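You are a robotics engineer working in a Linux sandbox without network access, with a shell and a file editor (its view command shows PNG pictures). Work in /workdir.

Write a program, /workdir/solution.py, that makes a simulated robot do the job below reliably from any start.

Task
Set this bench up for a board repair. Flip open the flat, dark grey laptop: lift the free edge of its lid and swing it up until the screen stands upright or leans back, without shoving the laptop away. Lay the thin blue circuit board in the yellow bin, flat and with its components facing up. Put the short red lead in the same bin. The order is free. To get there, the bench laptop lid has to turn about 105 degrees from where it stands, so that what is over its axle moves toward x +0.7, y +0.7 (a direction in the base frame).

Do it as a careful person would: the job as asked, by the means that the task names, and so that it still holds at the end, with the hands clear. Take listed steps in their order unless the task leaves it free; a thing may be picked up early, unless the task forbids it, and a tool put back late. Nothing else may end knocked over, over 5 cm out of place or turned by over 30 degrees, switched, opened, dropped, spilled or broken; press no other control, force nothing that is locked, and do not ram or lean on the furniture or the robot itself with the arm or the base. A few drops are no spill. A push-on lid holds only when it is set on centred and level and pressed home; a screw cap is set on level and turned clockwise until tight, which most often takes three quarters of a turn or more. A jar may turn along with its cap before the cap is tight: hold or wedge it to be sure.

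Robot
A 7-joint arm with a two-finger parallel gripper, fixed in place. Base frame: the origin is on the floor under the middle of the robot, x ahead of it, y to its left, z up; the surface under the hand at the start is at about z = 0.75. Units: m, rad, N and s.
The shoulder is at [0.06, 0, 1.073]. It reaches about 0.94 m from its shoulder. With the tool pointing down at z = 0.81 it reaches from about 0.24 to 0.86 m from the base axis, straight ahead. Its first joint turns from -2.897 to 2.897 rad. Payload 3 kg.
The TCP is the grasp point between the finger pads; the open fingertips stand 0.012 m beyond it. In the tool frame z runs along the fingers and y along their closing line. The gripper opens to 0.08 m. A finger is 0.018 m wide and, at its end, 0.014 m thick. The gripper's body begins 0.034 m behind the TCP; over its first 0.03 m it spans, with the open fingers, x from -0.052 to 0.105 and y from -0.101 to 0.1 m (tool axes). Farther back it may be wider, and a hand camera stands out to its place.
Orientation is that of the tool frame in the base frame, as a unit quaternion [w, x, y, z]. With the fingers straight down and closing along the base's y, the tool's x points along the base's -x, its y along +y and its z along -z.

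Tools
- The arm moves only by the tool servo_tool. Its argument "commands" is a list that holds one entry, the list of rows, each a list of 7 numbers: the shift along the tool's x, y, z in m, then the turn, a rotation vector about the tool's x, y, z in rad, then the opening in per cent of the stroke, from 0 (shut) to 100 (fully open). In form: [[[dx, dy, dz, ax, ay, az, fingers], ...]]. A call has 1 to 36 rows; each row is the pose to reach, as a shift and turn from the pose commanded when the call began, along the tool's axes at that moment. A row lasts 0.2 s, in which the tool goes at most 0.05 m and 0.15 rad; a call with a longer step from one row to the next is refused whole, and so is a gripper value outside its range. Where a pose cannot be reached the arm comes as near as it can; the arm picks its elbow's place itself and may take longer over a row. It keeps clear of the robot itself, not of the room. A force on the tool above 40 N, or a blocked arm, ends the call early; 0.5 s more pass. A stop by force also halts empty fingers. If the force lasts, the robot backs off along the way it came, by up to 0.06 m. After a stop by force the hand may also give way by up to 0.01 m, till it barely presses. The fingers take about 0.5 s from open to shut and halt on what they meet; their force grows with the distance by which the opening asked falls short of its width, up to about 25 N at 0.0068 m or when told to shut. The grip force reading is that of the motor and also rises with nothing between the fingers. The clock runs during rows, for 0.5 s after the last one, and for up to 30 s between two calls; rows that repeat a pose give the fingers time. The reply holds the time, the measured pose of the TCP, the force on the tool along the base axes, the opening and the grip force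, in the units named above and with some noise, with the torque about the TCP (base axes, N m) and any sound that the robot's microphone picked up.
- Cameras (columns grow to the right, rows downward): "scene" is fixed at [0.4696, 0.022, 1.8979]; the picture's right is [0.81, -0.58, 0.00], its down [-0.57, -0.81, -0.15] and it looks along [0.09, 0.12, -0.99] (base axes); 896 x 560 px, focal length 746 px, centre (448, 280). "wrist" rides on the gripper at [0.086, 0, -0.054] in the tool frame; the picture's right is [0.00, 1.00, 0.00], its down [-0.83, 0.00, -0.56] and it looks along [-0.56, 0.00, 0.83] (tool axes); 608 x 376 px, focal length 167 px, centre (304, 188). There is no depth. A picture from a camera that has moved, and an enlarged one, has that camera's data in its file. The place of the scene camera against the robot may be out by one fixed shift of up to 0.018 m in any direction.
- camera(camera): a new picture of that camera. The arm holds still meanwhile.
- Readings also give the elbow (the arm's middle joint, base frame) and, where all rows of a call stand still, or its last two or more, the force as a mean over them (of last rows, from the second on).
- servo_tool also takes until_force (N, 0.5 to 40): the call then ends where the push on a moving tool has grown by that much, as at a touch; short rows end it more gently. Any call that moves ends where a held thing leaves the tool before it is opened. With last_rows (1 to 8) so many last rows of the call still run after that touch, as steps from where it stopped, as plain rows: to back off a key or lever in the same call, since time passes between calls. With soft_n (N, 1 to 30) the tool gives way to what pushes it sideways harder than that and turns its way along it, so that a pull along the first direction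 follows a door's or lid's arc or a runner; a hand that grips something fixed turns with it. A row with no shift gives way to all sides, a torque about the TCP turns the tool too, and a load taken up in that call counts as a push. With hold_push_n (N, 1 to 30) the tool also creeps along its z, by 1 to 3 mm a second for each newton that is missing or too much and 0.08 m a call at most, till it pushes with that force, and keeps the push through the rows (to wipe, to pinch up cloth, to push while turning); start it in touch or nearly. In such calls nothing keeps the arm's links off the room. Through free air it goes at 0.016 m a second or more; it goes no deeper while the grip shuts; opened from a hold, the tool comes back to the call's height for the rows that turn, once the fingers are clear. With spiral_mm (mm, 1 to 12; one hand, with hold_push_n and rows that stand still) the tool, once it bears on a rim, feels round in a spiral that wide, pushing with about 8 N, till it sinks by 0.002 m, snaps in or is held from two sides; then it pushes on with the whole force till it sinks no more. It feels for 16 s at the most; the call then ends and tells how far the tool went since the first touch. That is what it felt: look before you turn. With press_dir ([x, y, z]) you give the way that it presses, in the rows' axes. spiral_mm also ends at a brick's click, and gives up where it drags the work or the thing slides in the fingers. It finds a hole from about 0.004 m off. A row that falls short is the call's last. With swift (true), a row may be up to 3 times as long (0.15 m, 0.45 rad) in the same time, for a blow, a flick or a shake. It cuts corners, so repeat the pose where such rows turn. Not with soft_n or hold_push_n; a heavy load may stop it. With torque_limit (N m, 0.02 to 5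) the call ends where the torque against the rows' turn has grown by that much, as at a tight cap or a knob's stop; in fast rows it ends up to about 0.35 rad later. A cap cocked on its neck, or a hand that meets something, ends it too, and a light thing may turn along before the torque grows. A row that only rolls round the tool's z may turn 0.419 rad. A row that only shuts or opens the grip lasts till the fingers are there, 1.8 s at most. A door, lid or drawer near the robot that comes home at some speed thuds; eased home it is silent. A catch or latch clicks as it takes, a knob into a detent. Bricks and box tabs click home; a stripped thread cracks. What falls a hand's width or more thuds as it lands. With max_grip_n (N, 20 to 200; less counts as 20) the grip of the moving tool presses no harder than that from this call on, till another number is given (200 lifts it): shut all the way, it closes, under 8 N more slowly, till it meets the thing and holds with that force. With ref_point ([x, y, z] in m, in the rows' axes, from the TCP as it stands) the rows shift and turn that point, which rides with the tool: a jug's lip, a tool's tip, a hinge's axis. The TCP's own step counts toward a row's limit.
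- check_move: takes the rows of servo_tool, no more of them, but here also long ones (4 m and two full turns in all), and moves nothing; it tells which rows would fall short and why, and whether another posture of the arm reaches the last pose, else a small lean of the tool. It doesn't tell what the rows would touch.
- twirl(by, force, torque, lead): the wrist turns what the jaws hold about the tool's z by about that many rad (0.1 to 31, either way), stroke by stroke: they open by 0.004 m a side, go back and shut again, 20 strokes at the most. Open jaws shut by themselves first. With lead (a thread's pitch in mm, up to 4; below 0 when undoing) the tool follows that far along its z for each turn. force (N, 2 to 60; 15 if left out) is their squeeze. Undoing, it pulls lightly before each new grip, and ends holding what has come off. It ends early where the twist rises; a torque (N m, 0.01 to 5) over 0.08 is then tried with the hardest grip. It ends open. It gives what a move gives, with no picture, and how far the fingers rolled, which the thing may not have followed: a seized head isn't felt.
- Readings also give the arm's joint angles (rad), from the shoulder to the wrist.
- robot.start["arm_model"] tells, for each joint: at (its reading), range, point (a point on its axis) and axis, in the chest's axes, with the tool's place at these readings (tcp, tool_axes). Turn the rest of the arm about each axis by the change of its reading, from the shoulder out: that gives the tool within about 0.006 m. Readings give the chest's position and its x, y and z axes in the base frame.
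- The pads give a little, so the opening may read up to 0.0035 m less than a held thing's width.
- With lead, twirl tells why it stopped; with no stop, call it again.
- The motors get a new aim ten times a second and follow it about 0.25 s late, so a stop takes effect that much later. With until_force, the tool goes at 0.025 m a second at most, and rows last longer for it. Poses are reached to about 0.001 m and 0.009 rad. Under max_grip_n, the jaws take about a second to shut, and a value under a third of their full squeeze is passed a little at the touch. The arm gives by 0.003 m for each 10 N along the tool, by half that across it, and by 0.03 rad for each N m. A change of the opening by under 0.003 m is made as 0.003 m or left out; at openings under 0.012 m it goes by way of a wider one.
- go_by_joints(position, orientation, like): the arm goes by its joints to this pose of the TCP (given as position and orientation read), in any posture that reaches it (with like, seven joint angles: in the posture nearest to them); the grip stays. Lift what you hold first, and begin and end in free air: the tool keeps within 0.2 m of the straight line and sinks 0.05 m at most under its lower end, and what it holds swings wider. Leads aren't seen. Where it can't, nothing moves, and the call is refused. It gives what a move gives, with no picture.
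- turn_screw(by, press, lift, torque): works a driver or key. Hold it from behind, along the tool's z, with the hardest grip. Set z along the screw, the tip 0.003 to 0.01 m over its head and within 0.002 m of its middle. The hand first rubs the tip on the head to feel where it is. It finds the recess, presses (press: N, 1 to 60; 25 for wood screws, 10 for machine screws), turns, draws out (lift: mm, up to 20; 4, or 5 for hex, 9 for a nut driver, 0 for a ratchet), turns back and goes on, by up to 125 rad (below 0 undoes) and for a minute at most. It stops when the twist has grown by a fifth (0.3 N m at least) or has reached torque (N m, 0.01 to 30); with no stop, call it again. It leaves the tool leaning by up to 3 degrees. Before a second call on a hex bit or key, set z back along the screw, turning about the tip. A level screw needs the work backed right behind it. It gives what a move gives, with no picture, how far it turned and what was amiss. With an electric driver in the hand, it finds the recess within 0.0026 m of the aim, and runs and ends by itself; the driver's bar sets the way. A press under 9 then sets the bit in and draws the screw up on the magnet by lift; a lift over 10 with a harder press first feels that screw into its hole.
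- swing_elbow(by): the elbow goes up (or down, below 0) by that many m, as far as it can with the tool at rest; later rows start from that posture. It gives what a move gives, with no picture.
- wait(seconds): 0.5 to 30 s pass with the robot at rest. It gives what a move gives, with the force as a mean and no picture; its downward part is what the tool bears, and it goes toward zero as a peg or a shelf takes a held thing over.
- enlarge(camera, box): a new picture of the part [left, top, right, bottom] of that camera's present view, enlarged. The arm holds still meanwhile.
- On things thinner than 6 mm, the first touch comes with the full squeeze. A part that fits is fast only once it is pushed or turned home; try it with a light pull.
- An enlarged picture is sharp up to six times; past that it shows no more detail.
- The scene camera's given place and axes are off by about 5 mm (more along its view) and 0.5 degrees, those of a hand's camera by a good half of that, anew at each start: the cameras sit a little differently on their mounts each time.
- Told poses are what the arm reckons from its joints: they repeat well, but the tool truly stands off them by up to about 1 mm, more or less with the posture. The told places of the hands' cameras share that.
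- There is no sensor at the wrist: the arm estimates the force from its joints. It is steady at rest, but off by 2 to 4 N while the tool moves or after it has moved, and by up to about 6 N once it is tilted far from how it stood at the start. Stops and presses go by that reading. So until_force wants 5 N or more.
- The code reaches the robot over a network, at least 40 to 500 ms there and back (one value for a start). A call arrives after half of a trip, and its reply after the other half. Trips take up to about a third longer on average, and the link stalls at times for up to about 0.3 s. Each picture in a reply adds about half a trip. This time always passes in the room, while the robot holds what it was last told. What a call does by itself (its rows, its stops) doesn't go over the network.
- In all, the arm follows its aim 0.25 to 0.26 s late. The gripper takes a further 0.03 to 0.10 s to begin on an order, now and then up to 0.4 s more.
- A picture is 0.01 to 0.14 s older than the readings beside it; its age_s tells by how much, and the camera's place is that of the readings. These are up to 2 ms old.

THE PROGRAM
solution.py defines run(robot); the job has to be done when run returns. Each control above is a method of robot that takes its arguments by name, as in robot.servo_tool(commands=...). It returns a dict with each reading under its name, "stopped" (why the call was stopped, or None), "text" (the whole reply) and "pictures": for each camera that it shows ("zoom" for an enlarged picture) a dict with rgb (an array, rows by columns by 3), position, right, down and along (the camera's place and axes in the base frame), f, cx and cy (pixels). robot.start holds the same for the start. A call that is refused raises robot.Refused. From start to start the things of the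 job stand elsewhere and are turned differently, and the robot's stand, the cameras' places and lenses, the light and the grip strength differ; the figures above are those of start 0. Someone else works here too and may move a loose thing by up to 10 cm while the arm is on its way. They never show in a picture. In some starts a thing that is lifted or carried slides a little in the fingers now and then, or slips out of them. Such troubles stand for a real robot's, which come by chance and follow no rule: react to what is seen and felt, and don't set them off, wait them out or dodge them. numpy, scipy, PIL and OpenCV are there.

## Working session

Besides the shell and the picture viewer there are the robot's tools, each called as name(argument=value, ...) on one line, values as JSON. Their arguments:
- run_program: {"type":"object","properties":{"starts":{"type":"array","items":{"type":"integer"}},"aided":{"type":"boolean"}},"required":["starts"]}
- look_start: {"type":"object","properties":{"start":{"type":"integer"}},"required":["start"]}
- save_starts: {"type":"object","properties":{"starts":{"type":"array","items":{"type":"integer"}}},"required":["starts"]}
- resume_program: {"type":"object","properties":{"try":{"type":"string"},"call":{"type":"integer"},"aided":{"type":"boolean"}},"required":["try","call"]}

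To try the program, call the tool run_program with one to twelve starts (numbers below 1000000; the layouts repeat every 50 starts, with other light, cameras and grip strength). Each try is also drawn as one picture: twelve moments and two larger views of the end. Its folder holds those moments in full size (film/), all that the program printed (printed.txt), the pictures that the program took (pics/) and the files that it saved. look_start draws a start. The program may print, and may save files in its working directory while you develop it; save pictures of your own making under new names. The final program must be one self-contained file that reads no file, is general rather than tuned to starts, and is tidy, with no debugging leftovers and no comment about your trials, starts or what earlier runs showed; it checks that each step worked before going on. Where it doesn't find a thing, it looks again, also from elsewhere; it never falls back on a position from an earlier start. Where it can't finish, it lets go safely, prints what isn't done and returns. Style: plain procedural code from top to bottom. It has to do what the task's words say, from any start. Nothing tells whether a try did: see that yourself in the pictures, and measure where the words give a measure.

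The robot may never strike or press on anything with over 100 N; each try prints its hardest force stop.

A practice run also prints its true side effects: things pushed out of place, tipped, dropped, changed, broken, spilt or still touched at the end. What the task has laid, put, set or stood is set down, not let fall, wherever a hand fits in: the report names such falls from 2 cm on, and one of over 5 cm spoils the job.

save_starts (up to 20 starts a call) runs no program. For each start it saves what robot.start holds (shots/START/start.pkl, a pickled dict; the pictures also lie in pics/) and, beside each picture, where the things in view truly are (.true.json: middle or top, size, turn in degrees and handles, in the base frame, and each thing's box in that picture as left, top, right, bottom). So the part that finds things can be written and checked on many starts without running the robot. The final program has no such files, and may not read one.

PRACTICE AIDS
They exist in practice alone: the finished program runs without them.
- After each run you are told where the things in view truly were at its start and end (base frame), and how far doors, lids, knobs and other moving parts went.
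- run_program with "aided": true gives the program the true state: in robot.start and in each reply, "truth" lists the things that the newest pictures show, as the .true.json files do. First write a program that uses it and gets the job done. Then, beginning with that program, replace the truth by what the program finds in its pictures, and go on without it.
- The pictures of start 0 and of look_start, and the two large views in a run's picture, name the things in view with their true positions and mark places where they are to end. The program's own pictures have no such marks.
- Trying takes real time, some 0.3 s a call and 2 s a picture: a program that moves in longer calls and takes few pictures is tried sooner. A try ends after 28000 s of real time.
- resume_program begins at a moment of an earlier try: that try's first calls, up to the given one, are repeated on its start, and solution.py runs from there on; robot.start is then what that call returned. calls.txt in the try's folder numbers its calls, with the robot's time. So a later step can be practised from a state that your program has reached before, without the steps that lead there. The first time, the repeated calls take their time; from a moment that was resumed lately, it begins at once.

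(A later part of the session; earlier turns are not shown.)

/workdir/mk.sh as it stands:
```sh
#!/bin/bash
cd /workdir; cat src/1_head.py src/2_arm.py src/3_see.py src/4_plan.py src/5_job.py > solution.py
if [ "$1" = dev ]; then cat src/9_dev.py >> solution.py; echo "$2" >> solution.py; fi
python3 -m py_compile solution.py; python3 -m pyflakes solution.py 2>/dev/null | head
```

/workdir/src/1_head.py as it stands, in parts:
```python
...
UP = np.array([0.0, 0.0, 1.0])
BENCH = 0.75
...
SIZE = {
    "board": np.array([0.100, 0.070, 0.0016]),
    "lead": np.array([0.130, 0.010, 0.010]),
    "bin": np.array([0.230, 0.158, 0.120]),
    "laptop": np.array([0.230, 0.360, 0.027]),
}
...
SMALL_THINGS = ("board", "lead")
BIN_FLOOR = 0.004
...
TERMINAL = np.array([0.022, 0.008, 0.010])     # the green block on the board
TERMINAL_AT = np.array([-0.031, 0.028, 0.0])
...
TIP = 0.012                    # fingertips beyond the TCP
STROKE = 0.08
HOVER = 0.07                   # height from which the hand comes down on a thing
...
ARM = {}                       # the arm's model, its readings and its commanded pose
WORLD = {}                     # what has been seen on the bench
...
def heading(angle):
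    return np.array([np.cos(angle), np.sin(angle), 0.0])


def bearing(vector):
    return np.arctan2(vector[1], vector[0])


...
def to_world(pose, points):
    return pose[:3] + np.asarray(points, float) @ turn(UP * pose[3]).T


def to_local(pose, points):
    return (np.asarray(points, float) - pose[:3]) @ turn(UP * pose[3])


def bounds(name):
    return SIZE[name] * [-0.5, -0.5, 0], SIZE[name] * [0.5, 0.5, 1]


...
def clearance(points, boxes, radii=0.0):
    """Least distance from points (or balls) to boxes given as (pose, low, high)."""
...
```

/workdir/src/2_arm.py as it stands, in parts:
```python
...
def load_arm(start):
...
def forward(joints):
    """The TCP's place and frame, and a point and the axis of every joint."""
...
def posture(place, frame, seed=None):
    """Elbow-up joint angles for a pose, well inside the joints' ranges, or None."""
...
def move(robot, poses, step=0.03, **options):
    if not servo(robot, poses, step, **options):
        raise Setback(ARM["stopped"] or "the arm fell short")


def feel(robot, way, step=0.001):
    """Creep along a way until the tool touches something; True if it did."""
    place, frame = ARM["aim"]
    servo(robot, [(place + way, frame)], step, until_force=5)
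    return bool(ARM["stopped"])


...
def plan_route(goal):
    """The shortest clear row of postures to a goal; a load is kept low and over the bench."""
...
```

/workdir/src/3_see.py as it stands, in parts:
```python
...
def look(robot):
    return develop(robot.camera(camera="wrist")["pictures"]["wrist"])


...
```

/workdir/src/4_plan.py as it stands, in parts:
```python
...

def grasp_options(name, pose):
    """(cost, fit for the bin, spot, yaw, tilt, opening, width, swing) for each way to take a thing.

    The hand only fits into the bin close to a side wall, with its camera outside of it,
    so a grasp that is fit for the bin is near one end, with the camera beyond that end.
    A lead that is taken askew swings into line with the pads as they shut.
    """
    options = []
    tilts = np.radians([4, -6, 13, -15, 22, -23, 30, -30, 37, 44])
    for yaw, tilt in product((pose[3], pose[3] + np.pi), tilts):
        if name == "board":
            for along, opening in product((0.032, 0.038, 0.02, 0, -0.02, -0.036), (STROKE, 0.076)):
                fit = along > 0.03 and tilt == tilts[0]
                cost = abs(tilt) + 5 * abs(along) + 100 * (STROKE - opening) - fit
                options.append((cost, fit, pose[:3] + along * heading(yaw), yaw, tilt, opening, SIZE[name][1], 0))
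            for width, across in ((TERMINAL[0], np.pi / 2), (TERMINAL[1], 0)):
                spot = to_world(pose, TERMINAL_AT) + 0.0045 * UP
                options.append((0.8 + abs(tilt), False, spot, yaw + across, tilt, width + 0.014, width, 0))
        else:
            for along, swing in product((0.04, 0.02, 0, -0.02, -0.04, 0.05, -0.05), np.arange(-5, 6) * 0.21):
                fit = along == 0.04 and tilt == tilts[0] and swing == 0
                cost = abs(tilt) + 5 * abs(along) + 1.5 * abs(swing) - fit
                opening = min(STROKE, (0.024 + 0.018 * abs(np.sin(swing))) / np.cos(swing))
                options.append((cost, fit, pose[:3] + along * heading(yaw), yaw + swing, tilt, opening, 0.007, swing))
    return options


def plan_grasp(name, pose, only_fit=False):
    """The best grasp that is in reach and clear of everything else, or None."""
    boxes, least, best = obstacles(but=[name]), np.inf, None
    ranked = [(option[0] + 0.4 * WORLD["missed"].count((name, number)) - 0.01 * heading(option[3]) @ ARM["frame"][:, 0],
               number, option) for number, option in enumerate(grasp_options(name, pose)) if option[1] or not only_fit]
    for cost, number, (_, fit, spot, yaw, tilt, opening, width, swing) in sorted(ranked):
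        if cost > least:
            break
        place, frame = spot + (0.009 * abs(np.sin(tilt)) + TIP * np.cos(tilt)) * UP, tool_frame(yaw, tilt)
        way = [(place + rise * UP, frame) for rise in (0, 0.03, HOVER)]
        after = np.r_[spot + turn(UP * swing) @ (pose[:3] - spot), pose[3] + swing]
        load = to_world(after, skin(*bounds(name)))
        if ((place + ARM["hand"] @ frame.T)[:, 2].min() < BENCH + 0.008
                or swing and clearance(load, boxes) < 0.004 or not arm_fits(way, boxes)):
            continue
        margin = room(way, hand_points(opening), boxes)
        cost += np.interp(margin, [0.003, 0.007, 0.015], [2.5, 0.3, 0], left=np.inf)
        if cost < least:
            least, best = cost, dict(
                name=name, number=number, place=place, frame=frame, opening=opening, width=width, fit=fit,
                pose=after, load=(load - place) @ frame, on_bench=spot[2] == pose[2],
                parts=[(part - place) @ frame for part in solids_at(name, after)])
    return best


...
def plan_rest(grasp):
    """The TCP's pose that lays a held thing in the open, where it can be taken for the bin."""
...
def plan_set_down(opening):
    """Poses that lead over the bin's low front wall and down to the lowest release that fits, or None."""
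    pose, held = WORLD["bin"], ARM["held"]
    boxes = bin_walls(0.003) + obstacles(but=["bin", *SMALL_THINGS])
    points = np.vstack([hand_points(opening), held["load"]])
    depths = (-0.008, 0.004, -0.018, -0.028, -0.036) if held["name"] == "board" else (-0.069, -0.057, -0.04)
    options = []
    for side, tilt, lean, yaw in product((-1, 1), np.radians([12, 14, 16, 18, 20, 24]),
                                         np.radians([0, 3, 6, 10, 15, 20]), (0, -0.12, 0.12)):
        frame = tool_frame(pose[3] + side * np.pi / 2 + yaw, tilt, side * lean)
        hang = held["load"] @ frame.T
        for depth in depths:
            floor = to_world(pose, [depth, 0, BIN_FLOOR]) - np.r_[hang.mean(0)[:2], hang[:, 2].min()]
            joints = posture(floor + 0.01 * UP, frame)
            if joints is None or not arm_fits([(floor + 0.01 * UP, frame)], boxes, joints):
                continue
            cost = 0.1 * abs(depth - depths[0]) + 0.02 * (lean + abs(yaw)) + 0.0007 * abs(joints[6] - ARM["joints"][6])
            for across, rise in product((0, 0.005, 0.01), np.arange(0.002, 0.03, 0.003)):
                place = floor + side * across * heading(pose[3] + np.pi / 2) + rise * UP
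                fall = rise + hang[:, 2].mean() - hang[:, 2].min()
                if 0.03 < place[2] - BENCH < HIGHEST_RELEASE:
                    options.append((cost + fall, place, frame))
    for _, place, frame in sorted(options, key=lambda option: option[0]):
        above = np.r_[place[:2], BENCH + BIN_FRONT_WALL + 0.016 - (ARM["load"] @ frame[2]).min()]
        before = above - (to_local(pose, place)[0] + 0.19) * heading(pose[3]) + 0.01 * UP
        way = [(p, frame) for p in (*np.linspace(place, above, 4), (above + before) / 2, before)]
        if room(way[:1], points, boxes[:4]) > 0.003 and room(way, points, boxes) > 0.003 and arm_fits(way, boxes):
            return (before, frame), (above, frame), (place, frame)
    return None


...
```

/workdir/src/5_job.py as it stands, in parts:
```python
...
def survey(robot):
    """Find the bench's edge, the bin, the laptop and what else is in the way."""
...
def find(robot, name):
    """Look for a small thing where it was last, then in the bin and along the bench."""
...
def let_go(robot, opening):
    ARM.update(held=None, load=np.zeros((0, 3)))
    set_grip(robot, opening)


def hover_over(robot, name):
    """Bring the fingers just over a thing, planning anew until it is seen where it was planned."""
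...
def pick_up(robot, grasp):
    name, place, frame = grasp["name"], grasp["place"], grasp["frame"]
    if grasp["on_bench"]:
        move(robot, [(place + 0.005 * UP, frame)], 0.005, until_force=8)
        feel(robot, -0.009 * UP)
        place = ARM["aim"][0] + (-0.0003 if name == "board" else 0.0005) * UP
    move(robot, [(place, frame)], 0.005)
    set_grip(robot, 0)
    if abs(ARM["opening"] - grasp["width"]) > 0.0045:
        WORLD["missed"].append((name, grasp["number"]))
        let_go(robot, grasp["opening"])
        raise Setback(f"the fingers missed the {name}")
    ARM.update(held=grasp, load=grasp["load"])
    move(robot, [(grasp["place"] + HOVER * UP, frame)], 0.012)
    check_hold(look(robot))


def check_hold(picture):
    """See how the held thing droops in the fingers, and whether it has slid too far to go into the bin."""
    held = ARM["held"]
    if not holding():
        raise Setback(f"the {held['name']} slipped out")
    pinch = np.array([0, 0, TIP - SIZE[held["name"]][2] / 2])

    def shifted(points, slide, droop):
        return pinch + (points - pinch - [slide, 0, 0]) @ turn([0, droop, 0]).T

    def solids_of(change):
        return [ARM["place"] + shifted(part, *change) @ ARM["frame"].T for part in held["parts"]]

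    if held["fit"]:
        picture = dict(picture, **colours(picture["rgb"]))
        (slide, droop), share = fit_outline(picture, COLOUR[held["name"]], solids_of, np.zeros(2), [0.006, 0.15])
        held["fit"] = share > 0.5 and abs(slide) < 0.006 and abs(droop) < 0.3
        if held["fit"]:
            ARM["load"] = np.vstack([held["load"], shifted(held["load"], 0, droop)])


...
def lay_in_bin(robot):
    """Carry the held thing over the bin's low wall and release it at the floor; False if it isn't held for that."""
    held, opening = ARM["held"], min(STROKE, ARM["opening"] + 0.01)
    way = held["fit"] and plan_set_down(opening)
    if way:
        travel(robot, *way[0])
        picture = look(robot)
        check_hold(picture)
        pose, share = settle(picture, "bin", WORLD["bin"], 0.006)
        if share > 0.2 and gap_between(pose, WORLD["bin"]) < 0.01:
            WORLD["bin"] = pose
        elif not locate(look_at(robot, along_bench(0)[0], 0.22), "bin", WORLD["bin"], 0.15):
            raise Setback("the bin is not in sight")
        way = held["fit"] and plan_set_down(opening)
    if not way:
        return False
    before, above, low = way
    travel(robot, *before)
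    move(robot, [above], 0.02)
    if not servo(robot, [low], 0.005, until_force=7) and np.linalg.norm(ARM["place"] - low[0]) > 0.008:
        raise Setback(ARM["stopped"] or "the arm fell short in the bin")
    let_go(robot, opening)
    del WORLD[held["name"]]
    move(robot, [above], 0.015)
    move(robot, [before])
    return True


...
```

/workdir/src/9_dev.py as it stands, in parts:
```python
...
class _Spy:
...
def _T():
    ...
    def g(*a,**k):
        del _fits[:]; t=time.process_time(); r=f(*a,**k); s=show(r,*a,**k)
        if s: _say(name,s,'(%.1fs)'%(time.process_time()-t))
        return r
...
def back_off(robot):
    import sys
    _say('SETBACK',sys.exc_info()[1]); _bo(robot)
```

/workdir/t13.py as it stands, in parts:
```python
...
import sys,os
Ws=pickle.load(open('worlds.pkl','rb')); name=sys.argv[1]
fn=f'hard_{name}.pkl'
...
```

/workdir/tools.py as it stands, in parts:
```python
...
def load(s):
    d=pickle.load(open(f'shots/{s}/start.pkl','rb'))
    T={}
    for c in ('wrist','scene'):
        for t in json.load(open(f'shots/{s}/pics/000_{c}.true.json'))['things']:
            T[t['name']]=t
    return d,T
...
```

View /workdir/pics/board_ortho.png

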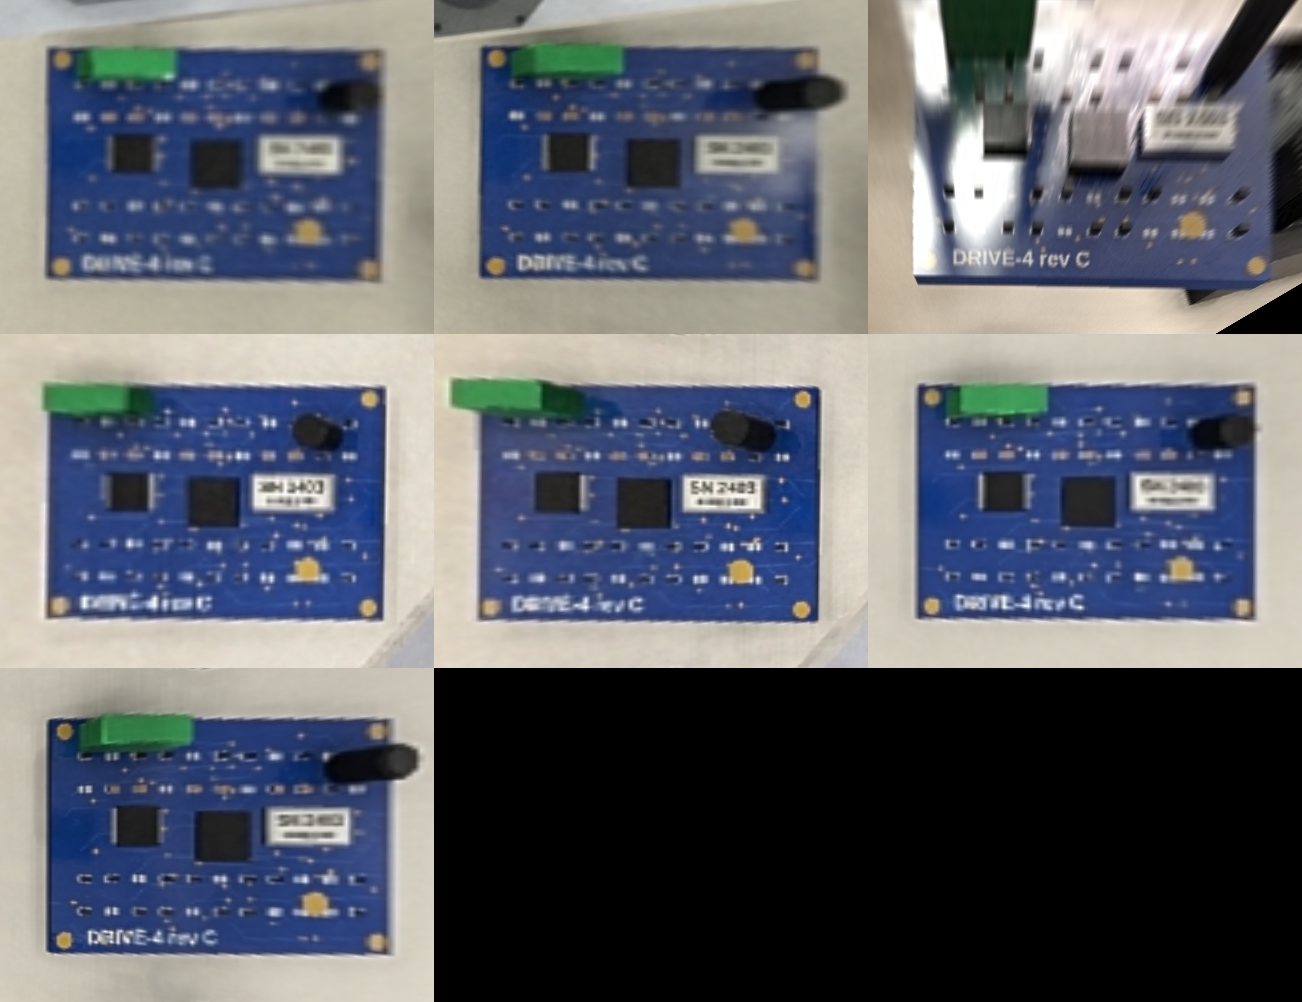

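```bash
cd /workdir && cat > exp_hold.py <<'E'
_go=grasp_options
MODE=['terminal']
def grasp_options(name,pose):
    o=_go(name,pose)
    if name!='board': return o
    if MODE[0]=='terminal': return [x for x in o if x[6]==TERMINAL[1]]
    if MODE[0]=='edge': return [x for x in o if x[6]>0.05]
def work(robot):
    if 'clutter' in WORLD: return []
    survey(robot)
    for k in range(6):
        MODE[0]=('terminal','edge')[k%2]
        try:
            let_go(robot,STROKE); find(robot,'board'); g=hover_over(robot,'board'); t0=SPY.log[-2][2]['time_s']; print(k,MODE[0]); pick_up(robot,g)
            p,f=ARM['aim']; out=[]
            for j in range(7):
                look(robot); t=_T().get('board_raw'); print('    ',np.round(1000*(t['centre']-ARM['place'])@ARM['frame'],1),t['tilt'],ARM['opening'])
                if j<6: move(robot,[(p+(j%2==0)*(0.06*heading(WORLD['edge'][3]-np.pi/2)+0.02*UP),f)],0.02)
            move(robot,[(g['place']+0.003*UP,f)],0.015); feel(robot,-0.004*UP); let_go(robot,g['opening']); move(robot,[(p,f)])
        except Setback as e:
            print('   SETBACK',e,'z %.3f'%ARM['place'][2]); back_off(robot)
    return []
E
./mk.sh dev "$(cat exp_hold.py)"
```

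```text
(no output)
```

run_program(starts=[11,4,6,5], aided=true)

```text
start 11: the program ran to its end; ended at 144 s after 129 calls; force stops 0; side effects: none; picture: runs/013_start11/film.png
truly, at the start (base frame, m): bench laptop lid middle [0.543, 0.263, 0.774], turned to -0.0 degrees (shut 0.0, open 125.0); motor driver board middle [0.64, -0.009, 0.756], turned 128.0 degrees; yellow parts bin 901 top [0.861, 0.171, 0.754], turned -37.0 degrees; red spliced lead middle [0.933, -0.025, 0.755], turned 1.0 degrees
truly, at the end (base frame, m): bench laptop lid middle [0.543, 0.263, 0.774], turned to -0.0 degrees (shut 0.0, open 125.0); motor driver board middle [0.774, -0.077, 0.756], turned 127.0 degrees; yellow parts bin 901 top [0.861, 0.171, 0.754], turned -37.0 degrees; red spliced lead middle [0.933, -0.025, 0.755], turned 1.0 degrees; yellow parts bin middle [0.861, 0.171, 0.81], turned -37.0 degrees; bench laptop middle [0.543, 0.263, 0.759], turned -45.0 degrees
truly, parts that move: bench laptop lid turns from 0 (shut) to 125 (open) degrees: -0 at the start, -0 to -0 on the way, -0 at the end
0 terminal
     [-32.1 -29.7   8.3] 0 0.007
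     [-31.6 -29.8   8.5] 0 0.007
     [-31.6 -30.4  11.3] 4 0.007
     [-31.8 -29.6  10.6] 4 0.007
     [-31.6 -29.5  10.7] 4 0.007
     [-31.5 -29.9  10.8] 4 0.007
     [-31.5 -30.5  11.1] 4 0.007
1 edge
     [-32.8  -1.    4.1] 0 0.0691
     [-33.2   0.    4. ] 0 0.0691
     [-32.8  -0.9   3.2] 0 0.0691
     [-41.1 -14.8  77.6] 8 0.059
   SETBACK stopped in row 1: the held thing left the tool; the commanded pose is now the measured one z 0.852
2 terminal
   SETBACK stopped in row 4: the held thing left the tool; the commanded pose is now the measured one z 0.809
3 edge
     [-32.8   1.2   3.1] 0 0.0691
     [-32.5   2.4   4. ] 0 0.0691
     [-32.1   1.5   3.7] 0 0.0691
     [-32.    1.5   3.5] 0 0.0691
   SETBACK stopped in row 4: the held thing left the tool; the commanded pose is now the measured one z 0.832
4 terminal
     [-32.1 -29.2   8.8] 0 0.007
     [-31.4 -29.2   8.5] 0 0.007
     [-31.2 -29.9   7.8] 0 0.007
     [-31.5 -29.4   8.7] 0 0.007
     [-31.4 -29.9   8.7] 0 0.007
     [-31.3 -29.5   8.8] 0 0.007
     [-31.6 -29.9   8. ] 0 0.007
   SETBACK the board is not where it was seen z 0.783
The bench is set up.

start 4: the program crashed; ended at 56 s after 48 calls; force stops 0; side effects: none; picture: runs/013_start4/film.png
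truly, at the start (base frame, m): bench laptop lid middle [0.054, 0.62, 0.774], turned to -0.0 degrees (shut 0.0, open 125.0); motor driver board middle [0.353, 0.532, 0.756], turned -138.0 degrees; yellow parts bin 901 top [0.344, 0.78, 0.754], turned 8.0 degrees; red spliced lead middle [0.547, 0.668, 0.755], turned 29.0 degrees
truly, at the end (base frame, m): bench laptop lid middle [0.054, 0.62, 0.774], turned to -0.0 degrees (shut 0.0, open 125.0); motor driver board middle [0.344, 0.589, 0.756], turned -138.0 degrees; yellow parts bin 901 top [0.344, 0.78, 0.754], turned 8.0 degrees; red spliced lead middle [0.547, 0.668, 0.755], turned 29.0 degrees; yellow parts bin middle [0.344, 0.78, 0.81], turned 8.0 degrees; bench laptop middle [0.054, 0.62, 0.759], turned 0.0 degrees
truly, parts that move: bench laptop lid turns from 0 (shut) to 125 (open) degrees: -0 at the start, -0 to -0 on the way, -0 at the end
0 terminal
     [30.6 29.3 13.5] 0 0.0068
     [30.4 29.  16.1] 4 0.0067
     [29.5 29.3 19.6] 7 0.0067
     [30.  29.2 19.2] 7 0.0067
     [29.5 28.8 19.4] 7 0.0067
     [29.6 29.7 19.7] 7 0.0067
     [29.5 29.5 18.9] 7 0.0067
   SETBACK the board is not where it was seen z 0.783
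2 terminal
Traceback (most recent call last):
  File "solution.py", line 1105, in run
    try: _run(spy)
         ~~~~^^^^^
  File "solution.py", line 1071, in run
    work(robot)
    ~~~~^^^^^^^
  File "solution.py", line 1172, in work
    let_go(robot,STROKE); find(robot,'board'); g=hover_over(robot,'board'); t0=SPY.log[-2][2]['time_s']; print(k,MODE[0]); pick_up(robot,g)
                                                                                                                           ~~~~~~~^^^^^^^^^
  File "solution.py", line 853, in pick_up
    if grasp["on_bench"]:
       ~~~~~^^^^^^^^^^^^
KeyError: 'on_bench'

start 6: the program ran to its end; ended at 186 s after 164 calls; force stops 0; side effects: drive was dropped, not set down; motor driver board was let fall 6 cm into its place; picture: runs/013_start6/film.png
truly, at the start (base frame, m): bench laptop lid middle [0.439, 0.367, 0.774], turned to -0.0 degrees (shut 0.0, open 125.0); motor driver board middle [0.573, 0.165, 0.756], turned -125.0 degrees; yellow parts bin 901 top [0.757, 0.275, 0.754], turned -37.0 degrees; red spliced lead middle [0.897, 0.102, 0.755], turned 122.0 degrees; bench laptop middle [0.439, 0.367, 0.759], turned -45.0 degrees
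truly, at the end (base frame, m): bench laptop lid middle [0.439, 0.367, 0.774], turned to -0.0 degrees (shut 0.0, open 125.0); motor driver board middle [0.616, 0.12, 0.756], turned -106.0 degrees; yellow parts bin 901 top [0.757, 0.275, 0.754], turned -37.0 degrees; red spliced lead middle [0.897, 0.102, 0.755], turned 122.0 degrees; yellow parts bin middle [0.757, 0.275, 0.81], turned -37.0 degrees; bench laptop middle [0.439, 0.367, 0.759], turned -45.0 degrees
truly, parts that move: bench laptop lid turns from 0 (shut) to 125 (open) degrees: -0 at the start, -0 to -0 on the way, -0 at the end
0 terminal
     [33.8 28.6  4.3] 0 0.0069
     [33.2 28.9  4.4] 0 0.0069
     [33.3 29.1  3.8] 0 0.0069
     [33.4 28.5  4.1] 0 0.0069
     [34.  28.5  4.1] 0 0.0069
     [33.6 29.   3.8] 0 0.0069
     [33.3 29.2  4.2] 0 0.0069
1 edge
     [-32.1  -0.1   4.9] 0 0.0686
     [-31.8  -0.3   4.5] 0 0.0686
     [-31.9   0.9   3.7] 0 0.0686
   SETBACK stopped in row 3: the held thing left the tool; the commanded pose is now the measured one z 0.845
2 terminal
     [33.5 28.6 -0.3] 0 0.0069
     [33.9 29.1 -0.5] 0 0.0069
     [33.4 28.7 -0.5] 0 0.0069
     [34.3 28.3 -0.7] 0 0.0069
     [34.  28.6 -0. ] 0 0.0069
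     [34.2 28.5 -0.2] 0 0.0069
     [34.  28.8 -0.1] 0 0.0069
3 edge
     [-31.9  -0.6   4.1] 0 0.0686
     [-31.3  -0.3   3.5] 0 0.0686
     [-31.8  -0.4   3.7] 0 0.0686
     [-31.8   0.7   4.1] 0 0.0686
     [-31.7   0.1   3.9] 0 0.0686
     [-31.7   0.3   3.5] 0 0.0686
   SETBACK stopped in row 4: the held thing left the tool; the commanded pose is now the measured one z 0.838
4 terminal
     [33.5 29.1  4. ] 0 0.0069
     [34.  28.1  3.6] 0 0.0069
     [33.2 29.1  3.8] 0 0.0069
     [33.5 28.6  3.3] 0 0.0069
     [33.3 28.8  4.2] 0 0.0069
     [33.8 28.4  3.3] 0 0.0069
     [33.8 29.3  4.3] 0 0.0069
5 edge
     [-32.3  -0.4   4.2] 0 0.069
     [-31.3  -0.2   4.2] 0 0.069
     [-32.1   0.5   4.1] 0 0.069
     [-31.6   0.3   4.1] 0 0.069
     [-32.8   0.3   4.2] 0 0.069
     [-31.5   0.5   3.9] 0 0.069
     [-31.8   1.5   3.6] 0 0.069
The bench is set up.

start 5: the program ran to its end; ended at 176 s after 177 calls; force stops 0; side effects: none; picture: runs/013_start5/film.png
truly, at the start (base frame, m): bench laptop lid middle [0.363, 0.443, 0.774], turned to -0.0 degrees (shut 0.0, open 125.0); motor driver board middle [0.549, 0.111, 0.756], turned -93.0 degrees; yellow parts bin 901 top [0.682, 0.351, 0.754], turned -37.0 degrees; red spliced lead middle [0.781, 0.094, 0.755], turned 166.0 degrees
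truly, at the end (base frame, m): bench laptop lid middle [0.363, 0.443, 0.774], turned to -0.0 degrees (shut 0.0, open 125.0); motor driver board middle [0.548, 0.112, 0.756], turned -93.0 degrees; yellow parts bin 901 top [0.682, 0.351, 0.754], turned -37.0 degrees; red spliced lead middle [0.781, 0.094, 0.755], turned 166.0 degrees; yellow parts bin middle [0.682, 0.351, 0.81], turned -37.0 degrees; bench laptop middle [0.363, 0.443, 0.759], turned -45.0 degrees
truly, parts that move: bench laptop lid turns from 0 (shut) to 125 (open) degrees: -0 at the start, -0 to -0 on the way, -0 at the end
0 terminal
     [30.1 28.1 12.9] 0 0.0068
     [30.5 27.6 13.1] 0 0.0068
     [29.9 28.1 12.7] 0 0.0068
     [30.6 28.  13.3] 0 0.0067
     [29.8 27.4 12.5] 1 0.0067
     [29.6 28.  13.3] 0 0.0067
     [29.9 27.4 12.6] 1 0.0067
1 edge
     [-34.1  -1.1   4.4] 0 0.0688
     [-32.9  -0.5   4. ] 0 0.0688
     [-33.7  -1.2   4.6] 0 0.0688
     [-33.7  -1.1   4.7] 0 0.0688
     [-33.6  -1.5   5.1] 0 0.0688
     [-33.7  -1.2   4.3] 0 0.0688
     [-33.4  -1.1   4.4] 0 0.0688
2 terminal
     [29.2 27.6 12.1] 0 0.007
     [29.6 27.5 12.3] 1 0.007
     [29.5 27.4 12.4] 0 0.007
     [29.2 28.  12.7] 1 0.007
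     [28.7 27.6 12.3] 1 0.007
     [29.4 27.9 12.4] 1 0.007
     [28.7 28.3 12.3] 0 0.007
3 edge
     [-33.5  -1.7   4.2] 0 0.0688
     [-32.5  -1.4   4.1] 0 0.0688
     [-32.9  -2.    4.7] 0 0.0688
     [-32.5  -0.8   4.3] 0 0.0688
     [-33.3  -0.8   4.8] 0 0.0688
     [-33.1  -1.2   5.1] 0 0.0688
     [-32.9  -1.7   4.5] 0 0.0688
4 terminal
     [29.8 28.1 12.6] 0 0.0068
     [29.3 27.4 12.8] 0 0.0068
     [29.  28.2 13.4] 0 0.0067
     [29.9 28.1 13.2] 0 0.0067
     [29.4 27.6 13.3] 0 0.0067
     [29.5 27.4 12.9] 0 0.0067
     [29.5 27.4 13.4] 0 0.0067
5 edge
     [-32.8  -0.9   4.6] 0 0.0688
     [-32.6  -0.7   4.6] 0 0.0688
     [-33.5  -0.2   4.4] 0 0.0688
     [-32.9  -0.5   4. ] 0 0.0688
     [-33.4  -0.7   4.4] 0 0.0688
     [-32.9  -0.8   4.4] 0 0.0688
     [-33.5  -1.    4.3] 0 0.0688
The bench is set up.
```

```bash
cd /workdir
python3 - <<'E'
p='src/4_plan.py'; s=open(p).read()
a=s.index('def grasp_options'); b=s.index('def plan_grasp')
s=s[:a]+'''def grasp_options(name, pose):
    """(cost, fit for the bin, spot, yaw, tilt, opening, width, swing) for each way to take a thing.

    The hand only fits into the bin close to a side wall, with its camera outside of it,
    so a grasp that is fit for the bin is near one end, with the camera beyond that end.
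    The board's terminal block gives the pads more to hold than its thin edges do.
    A lead that is taken askew swings into line with the pads as they shut.
    """
    options = []
    tilts = np.radians([4, -6, 13, -15, 22, -23, 30, -30, 37, 44])
    for yaw, tilt in product((pose[3], pose[3] + np.pi), tilts):
        if name == "board":
            for width, across in ((TERMINAL[1], 0), (TERMINAL[0], np.pi / 2)):
                fit = yaw != pose[3] and tilt == tilts[0] and across == 0
                spot = to_world(pose, TERMINAL_AT) + SIZE[name][2] * UP
                options.append((abs(tilt) + 0.1 * across - fit, fit, spot, yaw + across, tilt, width + 0.014, width, 0))
            for along, opening in product((0, 0.02, -0.02, 0.037, -0.037), (STROKE, 0.076)):
                cost = 1 + abs(tilt) + 5 * abs(along) + 100 * (STROKE - opening)
                options.append((cost, False, pose[:3] + along * heading(yaw), yaw, tilt, opening, SIZE[name][1], 0))
        else:
            for along, swing in product((0.04, 0.02, 0, -0.02, -0.04, 0.05, -0.05), np.arange(-5, 6) * 0.21):
                fit = along == 0.04 and tilt == tilts[0] and swing == 0
                cost = abs(tilt) + 5 * abs(along) + 1.5 * abs(swing) - fit
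                opening = min(STROKE, (0.024 + 0.018 * abs(np.sin(swing))) / np.cos(swing))
                options.append((cost, fit, pose[:3] + along * heading(yaw), yaw + swing, tilt, opening, 0.007, swing))
    return options


'''+s[b:]
s=s.replace('''pose=after, load=(load - place) @ frame, on_bench=spot[2] == pose[2],
                parts=''','''pose=after, load=(load - place) @ frame, parts=''')
s=s.replace('''    depths = (-0.008, 0.004, -0.018, -0.028, -0.036) if held["name"] == "board" else (-0.069, -0.057, -0.04)
''','''    contents = [(WORLD[name], *bounds(name)) for name in SMALL_THINGS if name in WORLD and name != held["name"]]
    depths = (0, -0.01, -0.02, -0.03, -0.04, -0.052, -0.064) if held["name"] == "board" else (-0.069, -0.057, -0.04, -0.015)
''')
s=s.replace('''            cost = 0.1 * abs(depth - depths[0]) + 0.02 * (lean + abs(yaw)) + 0.0007 * abs(joints[6] - ARM["joints"][6])
''','''            cost = (0.1 * abs(depth - depths[0]) + 0.02 * (lean + abs(yaw)) + 0.0007 * abs(joints[6] - ARM["joints"][6])
                    + 0.01 * (clearance(floor + hang, contents) < 0.003))
''')
open(p,'w').write(s)

p='src/5_job.py'; s=open(p).read()
s=s.replace('''    if grasp["on_bench"]:
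        move(robot, [(place + 0.005 * UP, frame)], 0.005, until_force=8)
        feel(robot, -0.009 * UP)
        place = ARM["aim"][0] + (-0.0003 if name == "board" else 0.0005) * UP
    move(robot, [(place, frame)], 0.005)
''','''    move(robot, [(place + 0.005 * UP, frame)], 0.005, until_force=8)
    feel(robot, -0.009 * UP)
    move(robot, [(ARM["aim"][0] + (-0.0003 if grasp["width"] == SIZE["board"][1] else 0.0006) * UP, frame)])
''')
s=s.replace('''np.array([0, 0, TIP - SIZE[held["name"]][2] / 2])''','''np.array([0, 0, TIP - 0.004])''')
s=s.replace('''    move(robot, [above], 0.02)
    if not servo''','''    move(robot, [above, (low[0] + 0.015 * UP, low[1])], 0.02)
    if not servo''')
open(p,'w').write(s)
E
cat > t11.py <<'E'
from vt import *
import sys
Ws=pickle.load(open('worlds.pkl','rb'))
def put(p,f,op):
    ARM.update(place=p,frame=f,joints=posture(p,f),opening=op)
def route(p,f):
    t=time.time()
    try: r=plan_route(posture(p,f))
    except Setback: return 'NOROUTE'
    return 'z %s dq7 %.1f'%([round(float(forward(q)[0][2]-BENCH),2) for q in r],r[-1][6]-ARM['joints'][6])
for s,W in list(Ws.items())[int(sys.argv[1])::2]:
    d,T=load(s); load_arm(d); WORLD.clear(); WORLD.update(W,missed=[]); out=[]
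    for n in SMALL_THINGS:
        ARM.update(held=None); g=plan_grasp(n,WORLD[n]); o=n
        if g is None: out.append('NOGRASP'); continue
        if not g['fit']:
            ARM.update(held=g,load=g['load']); put(g['place']+HOVER*UP,g['frame'],g['width'])
            p,f,rest=plan_rest(g); o+=' w%.3f rest '%g['width']+route(p+HOVER*UP,f); WORLD[n]=rest; ARM['held']=None; put(p,f,0); g=plan_grasp(n,rest)
        ARM.update(held=g,load=g['load']); put(g['place']+HOVER*UP,g['frame'],g['width']); t=time.time(); way=plan_set_down(min(STROKE,g['width']+0.009)); o+=' set %.1fs '%(time.time()-t)+route(*way[0])
        p,f=way[2]; c=p+f@g['load'].mean(0); WORLD[n]=np.r_[c[:2],BENCH+BIN_FLOOR,bearing(f[:,0])]; out.append(o+' c %s tcp %s'%(to_local(W['bin'],c).round(3),to_local(W['bin'],p).round(3)))
    print(s,' | '.join(out))
E
python3 t11.py 0 > /tmp/a.txt & python3 t11.py 1; wait; cat /tmp/a.txt
```

```text
1 board set 2.4s z [0.08, 0.12, 0.12] dq7 -1.2 c [ 0.    -0.005  0.017] tcp [-0.028 -0.033  0.037] | lead w0.007 rest z [0.08] dq7 0.3 set 1.4s z [0.12] dq7 0.4 c [-0.069 -0.     0.022] tcp [-0.069 -0.038  0.037]
3 board set 2.2s z [0.12] dq7 0.2 c [ 0.    -0.005  0.017] tcp [-0.028 -0.033  0.037] | lead w0.007 rest z [0.08] dq7 -0.8 set 1.3s z [0.08, 0.12] dq7 -1.1 c [-0.069 -0.     0.022] tcp [-0.069 -0.038  0.037]
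5 board set 2.4s z [0.11, 0.12] dq7 -1.0 c [-0.03   0.     0.015] tcp [-0.002  0.028  0.034] | lead set 1.4s z [0.11, 0.12] dq7 0.5 c [-0.069 -0.     0.024] tcp [-0.065  0.037  0.04 ]
7 board set 2.7s z [0.11, 0.12] dq7 -1.1 c [-0.03  -0.     0.015] tcp [-0.002  0.028  0.034] | lead set 1.4s z [0.12] dq7 1.3 c [-0.069 -0.     0.024] tcp [-0.065 -0.037  0.04 ]
9 board w0.008 rest z [0.08] dq7 0.3 set 2.4s z [0.11, 0.12] dq7 1.7 c [ 0.    -0.005  0.017] tcp [-0.028 -0.033  0.037] | lead w0.007 rest z [0.08] dq7 -0.1 set 1.4s z [0.12] dq7 0.1 c [-0.069  0.     0.022] tcp [-0.069 -0.038  0.037]
11 board set 1.9s z [0.12] dq7 0.0 c [ 0.    -0.005  0.017] tcp [-0.028 -0.033  0.037] | lead w0.007 rest z [0.08, 0.08] dq7 -0.3 set 1.3s z [0.12] dq7 -1.4 c [-0.069 -0.     0.022] tcp [-0.069 -0.038  0.037]
13 board set 2.2s z [0.12] dq7 -0.5 c [ 0.    -0.005  0.017] tcp [-0.028 -0.033  0.037] | lead set 1.3s z [0.12] dq7 1.2 c [-0.069 -0.     0.022] tcp [-0.069  0.038  0.037]
15 board set 2.2s z [0.12, 0.12] dq7 -1.7 c [ 0.    -0.005  0.017] tcp [-0.028 -0.033  0.037] | NOGRASP
17 board set 2.2s z [0.11, 0.12] dq7 -0.6 c [-0.03  -0.     0.015] tcp [-0.002  0.028  0.034] | lead set 1.3s z [0.12] dq7 -0.7 c [-0.069 -0.     0.024] tcp [-0.065 -0.037  0.04 ]
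19 board w0.008 rest z [0.09] dq7 -0.1 set 2.2s z [0.11, 0.12] dq7 -0.9 c [-0.03   0.     0.015] tcp [-0.002  0.028  0.034] | lead w0.007 rest z [0.08] dq7 0.1 set 1.3s z [0.12] dq7 0.9 c [-0.069  0.     0.024] tcp [-0.065 -0.037  0.04 ]
0 board set 2.4s z [0.12, 0.12] dq7 -1.0 c [ 0.    -0.005  0.017] tcp [-0.028 -0.033  0.037] | lead w0.007 rest z [0.08] dq7 2.2 set 1.4s z [0.12] dq7 0.0 c [-0.069 -0.     0.022] tcp [-0.069 -0.038  0.037]
2 board set 2.1s z [0.12] dq7 -1.2 c [-0.01  -0.005  0.017] tcp [-0.038 -0.033  0.037] | lead w0.007 rest z [0.08, 0.08] dq7 0.8 set 1.2s z [0.11, 0.12] dq7 0.7 c [-0.069 -0.     0.022] tcp [-0.069 -0.038  0.037]
4 board set 2.0s z [0.11, 0.12] dq7 0.9 c [ 0.    -0.005  0.017] tcp [-0.028 -0.033  0.037] | lead w0.007 rest z [0.08, 0.08] dq7 0.1 set 1.3s z [0.11, 0.12] dq7 0.7 c [-0.069  0.     0.022] tcp [-0.069 -0.038  0.037]
6 board w0.008 rest z [0.09] dq7 0.6 set 2.5s z [0.11, 0.12] dq7 1.5 c [ 0.    -0.005  0.017] tcp [-0.028 -0.033  0.037] | lead w0.007 rest z [0.08, 0.08] dq7 0.0 set 1.3s z [0.12] dq7 0.5 c [-0.069 -0.     0.022] tcp [-0.069 -0.038  0.037]
8 board w0.022 rest z [0.09, 0.09] dq7 -1.1 set 2.2s z [0.08, 0.12, 0.12] dq7 -2.7 c [ 0.    -0.005  0.017] tcp [-0.028 -0.033  0.037] | lead set 1.3s z [0.12] dq7 -0.2 c [-0.069  0.     0.022] tcp [-0.069  0.038  0.037]
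10 board set 2.3s z [0.11, 0.12] dq7 1.3 c [ 0.    -0.005  0.017] tcp [-0.028 -0.033  0.037] | lead set 1.4s z [0.11, 0.12] dq7 1.5 c [-0.069 -0.     0.022] tcp [-0.069 -0.038  0.037]
12 board w0.008 rest z [0.08] dq7 -0.3 set 2.3s z [0.08, 0.12, 0.12] dq7 -2.2 c [ 0.    -0.005  0.017] tcp [-0.028 -0.033  0.037] | lead set 1.3s z [0.12] dq7 0.2 c [-0.069 -0.     0.022] tcp [-0.069  0.038  0.037]
14 board set 2.3s z [0.12] dq7 -0.1 c [ 0.    -0.005  0.017] tcp [-0.028 -0.033  0.037] | lead set 1.3s z [0.12] dq7 -0.0 c [-0.069 -0.     0.022] tcp [-0.069 -0.038  0.037]
16 board w0.008 rest z [0.08] dq7 0.6 set 2.1s z [0.11, 0.12] dq7 1.0 c [ 0.    -0.005  0.017] tcp [-0.028 -0.033  0.037] | lead w0.007 rest z [0.08] dq7 -0.3 set 1.3s z [0.12] dq7 -0.7 c [-0.069 -0.     0.022] tcp [-0.069 -0.038  0.037]
18 board set 2.3s z [0.11, 0.12] dq7 -0.8 c [ 0.    -0.005  0.017] tcp [-0.028 -0.033  0.037] | lead set 1.3s z [0.12] dq7 0.2 c [-0.069 -0.     0.022] tcp [-0.069  0.038  0.037]
```

```bash
cd /workdir && python3 - <<'E'
p='src/4_plan.py'; s=open(p).read()
s=s.replace("options.append((cost + fall, place, frame))","options.append((cost + fall, depth, place, frame))")
s=s.replace("for _, place, frame in sorted(options, key=lambda option: option[0]):\n        above","for _, depth, place, frame in sorted(options, key=lambda option: option[0]):\n        above")
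s=s.replace("(to_local(pose, place)[0] + 0.19)","(depth + 0.19)")
open(p,'w').write(s)
E
./mk.sh dev
```

```text
(no output)
```

run_program(starts=[11,6,4,9,10,12], aided=true)

```text
start 11: the program ran to its end; ended at 182 s after 115 calls; force stops 0; side effects: none; picture: runs/014_start11/film.png
truly, at the start (base frame, m): bench laptop lid middle [0.543, 0.263, 0.774], turned to -0.0 degrees (shut 0.0, open 125.0); motor driver board middle [0.64, -0.009, 0.756], turned 128.0 degrees; yellow parts bin 901 top [0.861, 0.171, 0.754], turned -37.0 degrees; red spliced lead middle [0.933, -0.025, 0.755], turned 1.0 degrees
truly, at the end (base frame, m): bench laptop lid middle [0.645, 0.366, 0.882], turned to 105.4 degrees (shut 0.0, open 125.0); motor driver board middle [0.868, 0.168, 0.76], turned 143.0 degrees; yellow parts bin 901 top [0.861, 0.171, 0.754], turned -37.0 degrees; red spliced lead middle [0.823, 0.119, 0.759], turned 144.0 degrees; bench laptop middle [0.54, 0.264, 0.759], turned -46.0 degrees; yellow parts bin middle [0.861, 0.171, 0.81], turned -37.0 degrees
truly, parts that move: bench laptop lid turns from 0 (shut) to 125 (open) degrees: -0 at the start, -0 to 105.4 on the way, 105.4 at the end
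Setback: stopped in row 6: the held thing left the tool; the commanded pose is now the measured one
The bench is set up.

start 6: the program ran to its end; ended at 203 s after 118 calls; force stops 0; side effects: none; picture: runs/014_start6/film.png
truly, at the start (base frame, m): bench laptop lid middle [0.439, 0.367, 0.774], turned to -0.0 degrees (shut 0.0, open 125.0); motor driver board middle [0.573, 0.165, 0.756], turned -125.0 degrees; yellow parts bin 901 top [0.757, 0.275, 0.754], turned -37.0 degrees; red spliced lead middle [0.897, 0.102, 0.755], turned 122.0 degrees; bench laptop middle [0.439, 0.367, 0.759], turned -45.0 degrees
truly, at the end (base frame, m): bench laptop lid middle [0.542, 0.47, 0.882], turned to 105.4 degrees (shut 0.0, open 125.0); motor driver board middle [0.763, 0.273, 0.76], turned 143.0 degrees; yellow parts bin 901 top [0.757, 0.275, 0.754], turned -37.0 degrees; red spliced lead middle [0.714, 0.222, 0.759], turned 143.0 degrees; bench laptop middle [0.438, 0.367, 0.759], turned -45.0 degrees; yellow parts bin middle [0.757, 0.275, 0.81], turned -37.0 degrees
truly, parts that move: bench laptop lid turns from 0 (shut) to 125 (open) degrees: -0 at the start, -0 to 105.4 on the way, 105.4 at the end
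The bench is set up.

start 4: the program ran to its end; ended at 175 s after 103 calls; force stops 0; side effects: none; picture: runs/014_start4/film.png
truly, at the start (base frame, m): bench laptop lid middle [0.054, 0.62, 0.774], turned to -0.0 degrees (shut 0.0, open 125.0); motor driver board middle [0.353, 0.532, 0.756], turned -138.0 degrees; yellow parts bin 901 top [0.344, 0.78, 0.754], turned 8.0 degrees; red spliced lead middle [0.547, 0.668, 0.755], turned 29.0 degrees
truly, at the end (base frame, m): bench laptop lid middle [0.054, 0.766, 0.883], turned to 105.1 degrees (shut 0.0, open 125.0); motor driver board middle [0.352, 0.783, 0.76], turned -172.0 degrees; yellow parts bin 901 top [0.344, 0.78, 0.754], turned 8.0 degrees; red spliced lead middle [0.351, 0.711, 0.759], turned 8.0 degrees; bench laptop middle [0.053, 0.619, 0.759], turned 0.0 degrees; yellow parts bin middle [0.344, 0.78, 0.81], turned 8.0 degrees
truly, parts that move: bench laptop lid turns from 0 (shut) to 125 (open) degrees: -0 at the start, -0 to 105.1 on the way, 105.1 at the end
The bench is set up.

start 9: the program ran to its end; ended at 199 s after 122 calls; force stops 0; side effects: none; picture: runs/014_start9/film.png
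truly, at the start (base frame, m): bench laptop lid middle [0.274, 0.462, 0.774], turned to -0.0 degrees (shut 0.0, open 125.0); motor driver board middle [0.423, 0.132, 0.756], turned -145.0 degrees; yellow parts bin 901 top [0.592, 0.37, 0.754], turned -37.0 degrees; red spliced lead middle [0.515, 0.221, 0.755], turned -56.0 degrees; bench laptop middle [0.274, 0.462, 0.759], turned -45.0 degrees; blue wire spool middle [0.198, 0.721, 0.783], turned -45.0 degrees
truly, at the end (base frame, m): bench laptop lid middle [0.376, 0.564, 0.883], turned to 104.4 degrees (shut 0.0, open 125.0); motor driver board middle [0.6, 0.366, 0.76], turned 143.0 degrees; yellow parts bin 901 top [0.592, 0.37, 0.754], turned -37.0 degrees; red spliced lead middle [0.554, 0.313, 0.759], turned -37.0 degrees; bench laptop middle [0.273, 0.462, 0.759], turned -45.0 degrees; yellow parts bin middle [0.592, 0.37, 0.81], turned -37.0 degrees
truly, parts that move: bench laptop lid turns from 0 (shut) to 125 (open) degrees: -0 at the start, -0 to 104.4 on the way, 104.4 at the end
The bench is set up.

start 10: the program ran to its end; ended at 133 s after 81 calls; force stops 0; side effects: none; picture: runs/014_start10/film.png
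truly, at the start (base frame, m): bench laptop lid middle [0.354, 0.41, 0.774], turned to -0.0 degrees (shut 0.0, open 125.0); motor driver board middle [0.597, 0.093, 0.756], turned 179.0 degrees; yellow parts bin 901 top [0.672, 0.318, 0.754], turned -37.0 degrees; red spliced lead middle [0.739, -0.009, 0.755], turned 6.0 degrees
truly, at the end (base frame, m): bench laptop lid middle [0.457, 0.514, 0.882], turned to 105.5 degrees (shut 0.0, open 125.0); motor driver board middle [0.678, 0.316, 0.76], turned 143.0 degrees; yellow parts bin 901 top [0.672, 0.318, 0.754], turned -37.0 degrees; red spliced lead middle [0.63, 0.265, 0.759], turned -37.0 degrees; bench laptop middle [0.353, 0.41, 0.759], turned -45.0 degrees; yellow parts bin middle [0.672, 0.318, 0.81], turned -37.0 degrees
truly, parts that move: bench laptop lid turns from 0 (shut) to 125 (open) degrees: -0 at the start, -0 to 105.5 on the way, 105.5 at the end
The bench is set up.

start 12: the program ran to its end; ended at 175 s after 99 calls; force stops 0; side effects: none; picture: runs/014_start12/film.png
truly, at the start (base frame, m): bench laptop lid middle [0.339, 0.397, 0.774], turned to -0.0 degrees (shut 0.0, open 125.0); motor driver board middle [0.754, 0.116, 0.756], turned -37.0 degrees; yellow parts bin 901 top [0.657, 0.305, 0.754], turned -37.0 degrees; red spliced lead middle [0.704, 0.048, 0.755], turned 154.0 degrees
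truly, at the end (base frame, m): bench laptop lid middle [0.441, 0.499, 0.882], turned to 105.5 degrees (shut 0.0, open 125.0); motor driver board middle [0.664, 0.302, 0.76], turned 143.0 degrees; yellow parts bin 901 top [0.657, 0.305, 0.754], turned -37.0 degrees; red spliced lead middle [0.613, 0.251, 0.759], turned 143.0 degrees; bench laptop middle [0.336, 0.397, 0.759], turned -46.0 degrees; yellow parts bin middle [0.657, 0.305, 0.81], turned -37.0 degrees
truly, parts that move: bench laptop lid turns from 0 (shut) to 125 (open) degrees: -0 at the start, -0 to 105.5 on the way, 105.5 at the end
The bench is set up.
```

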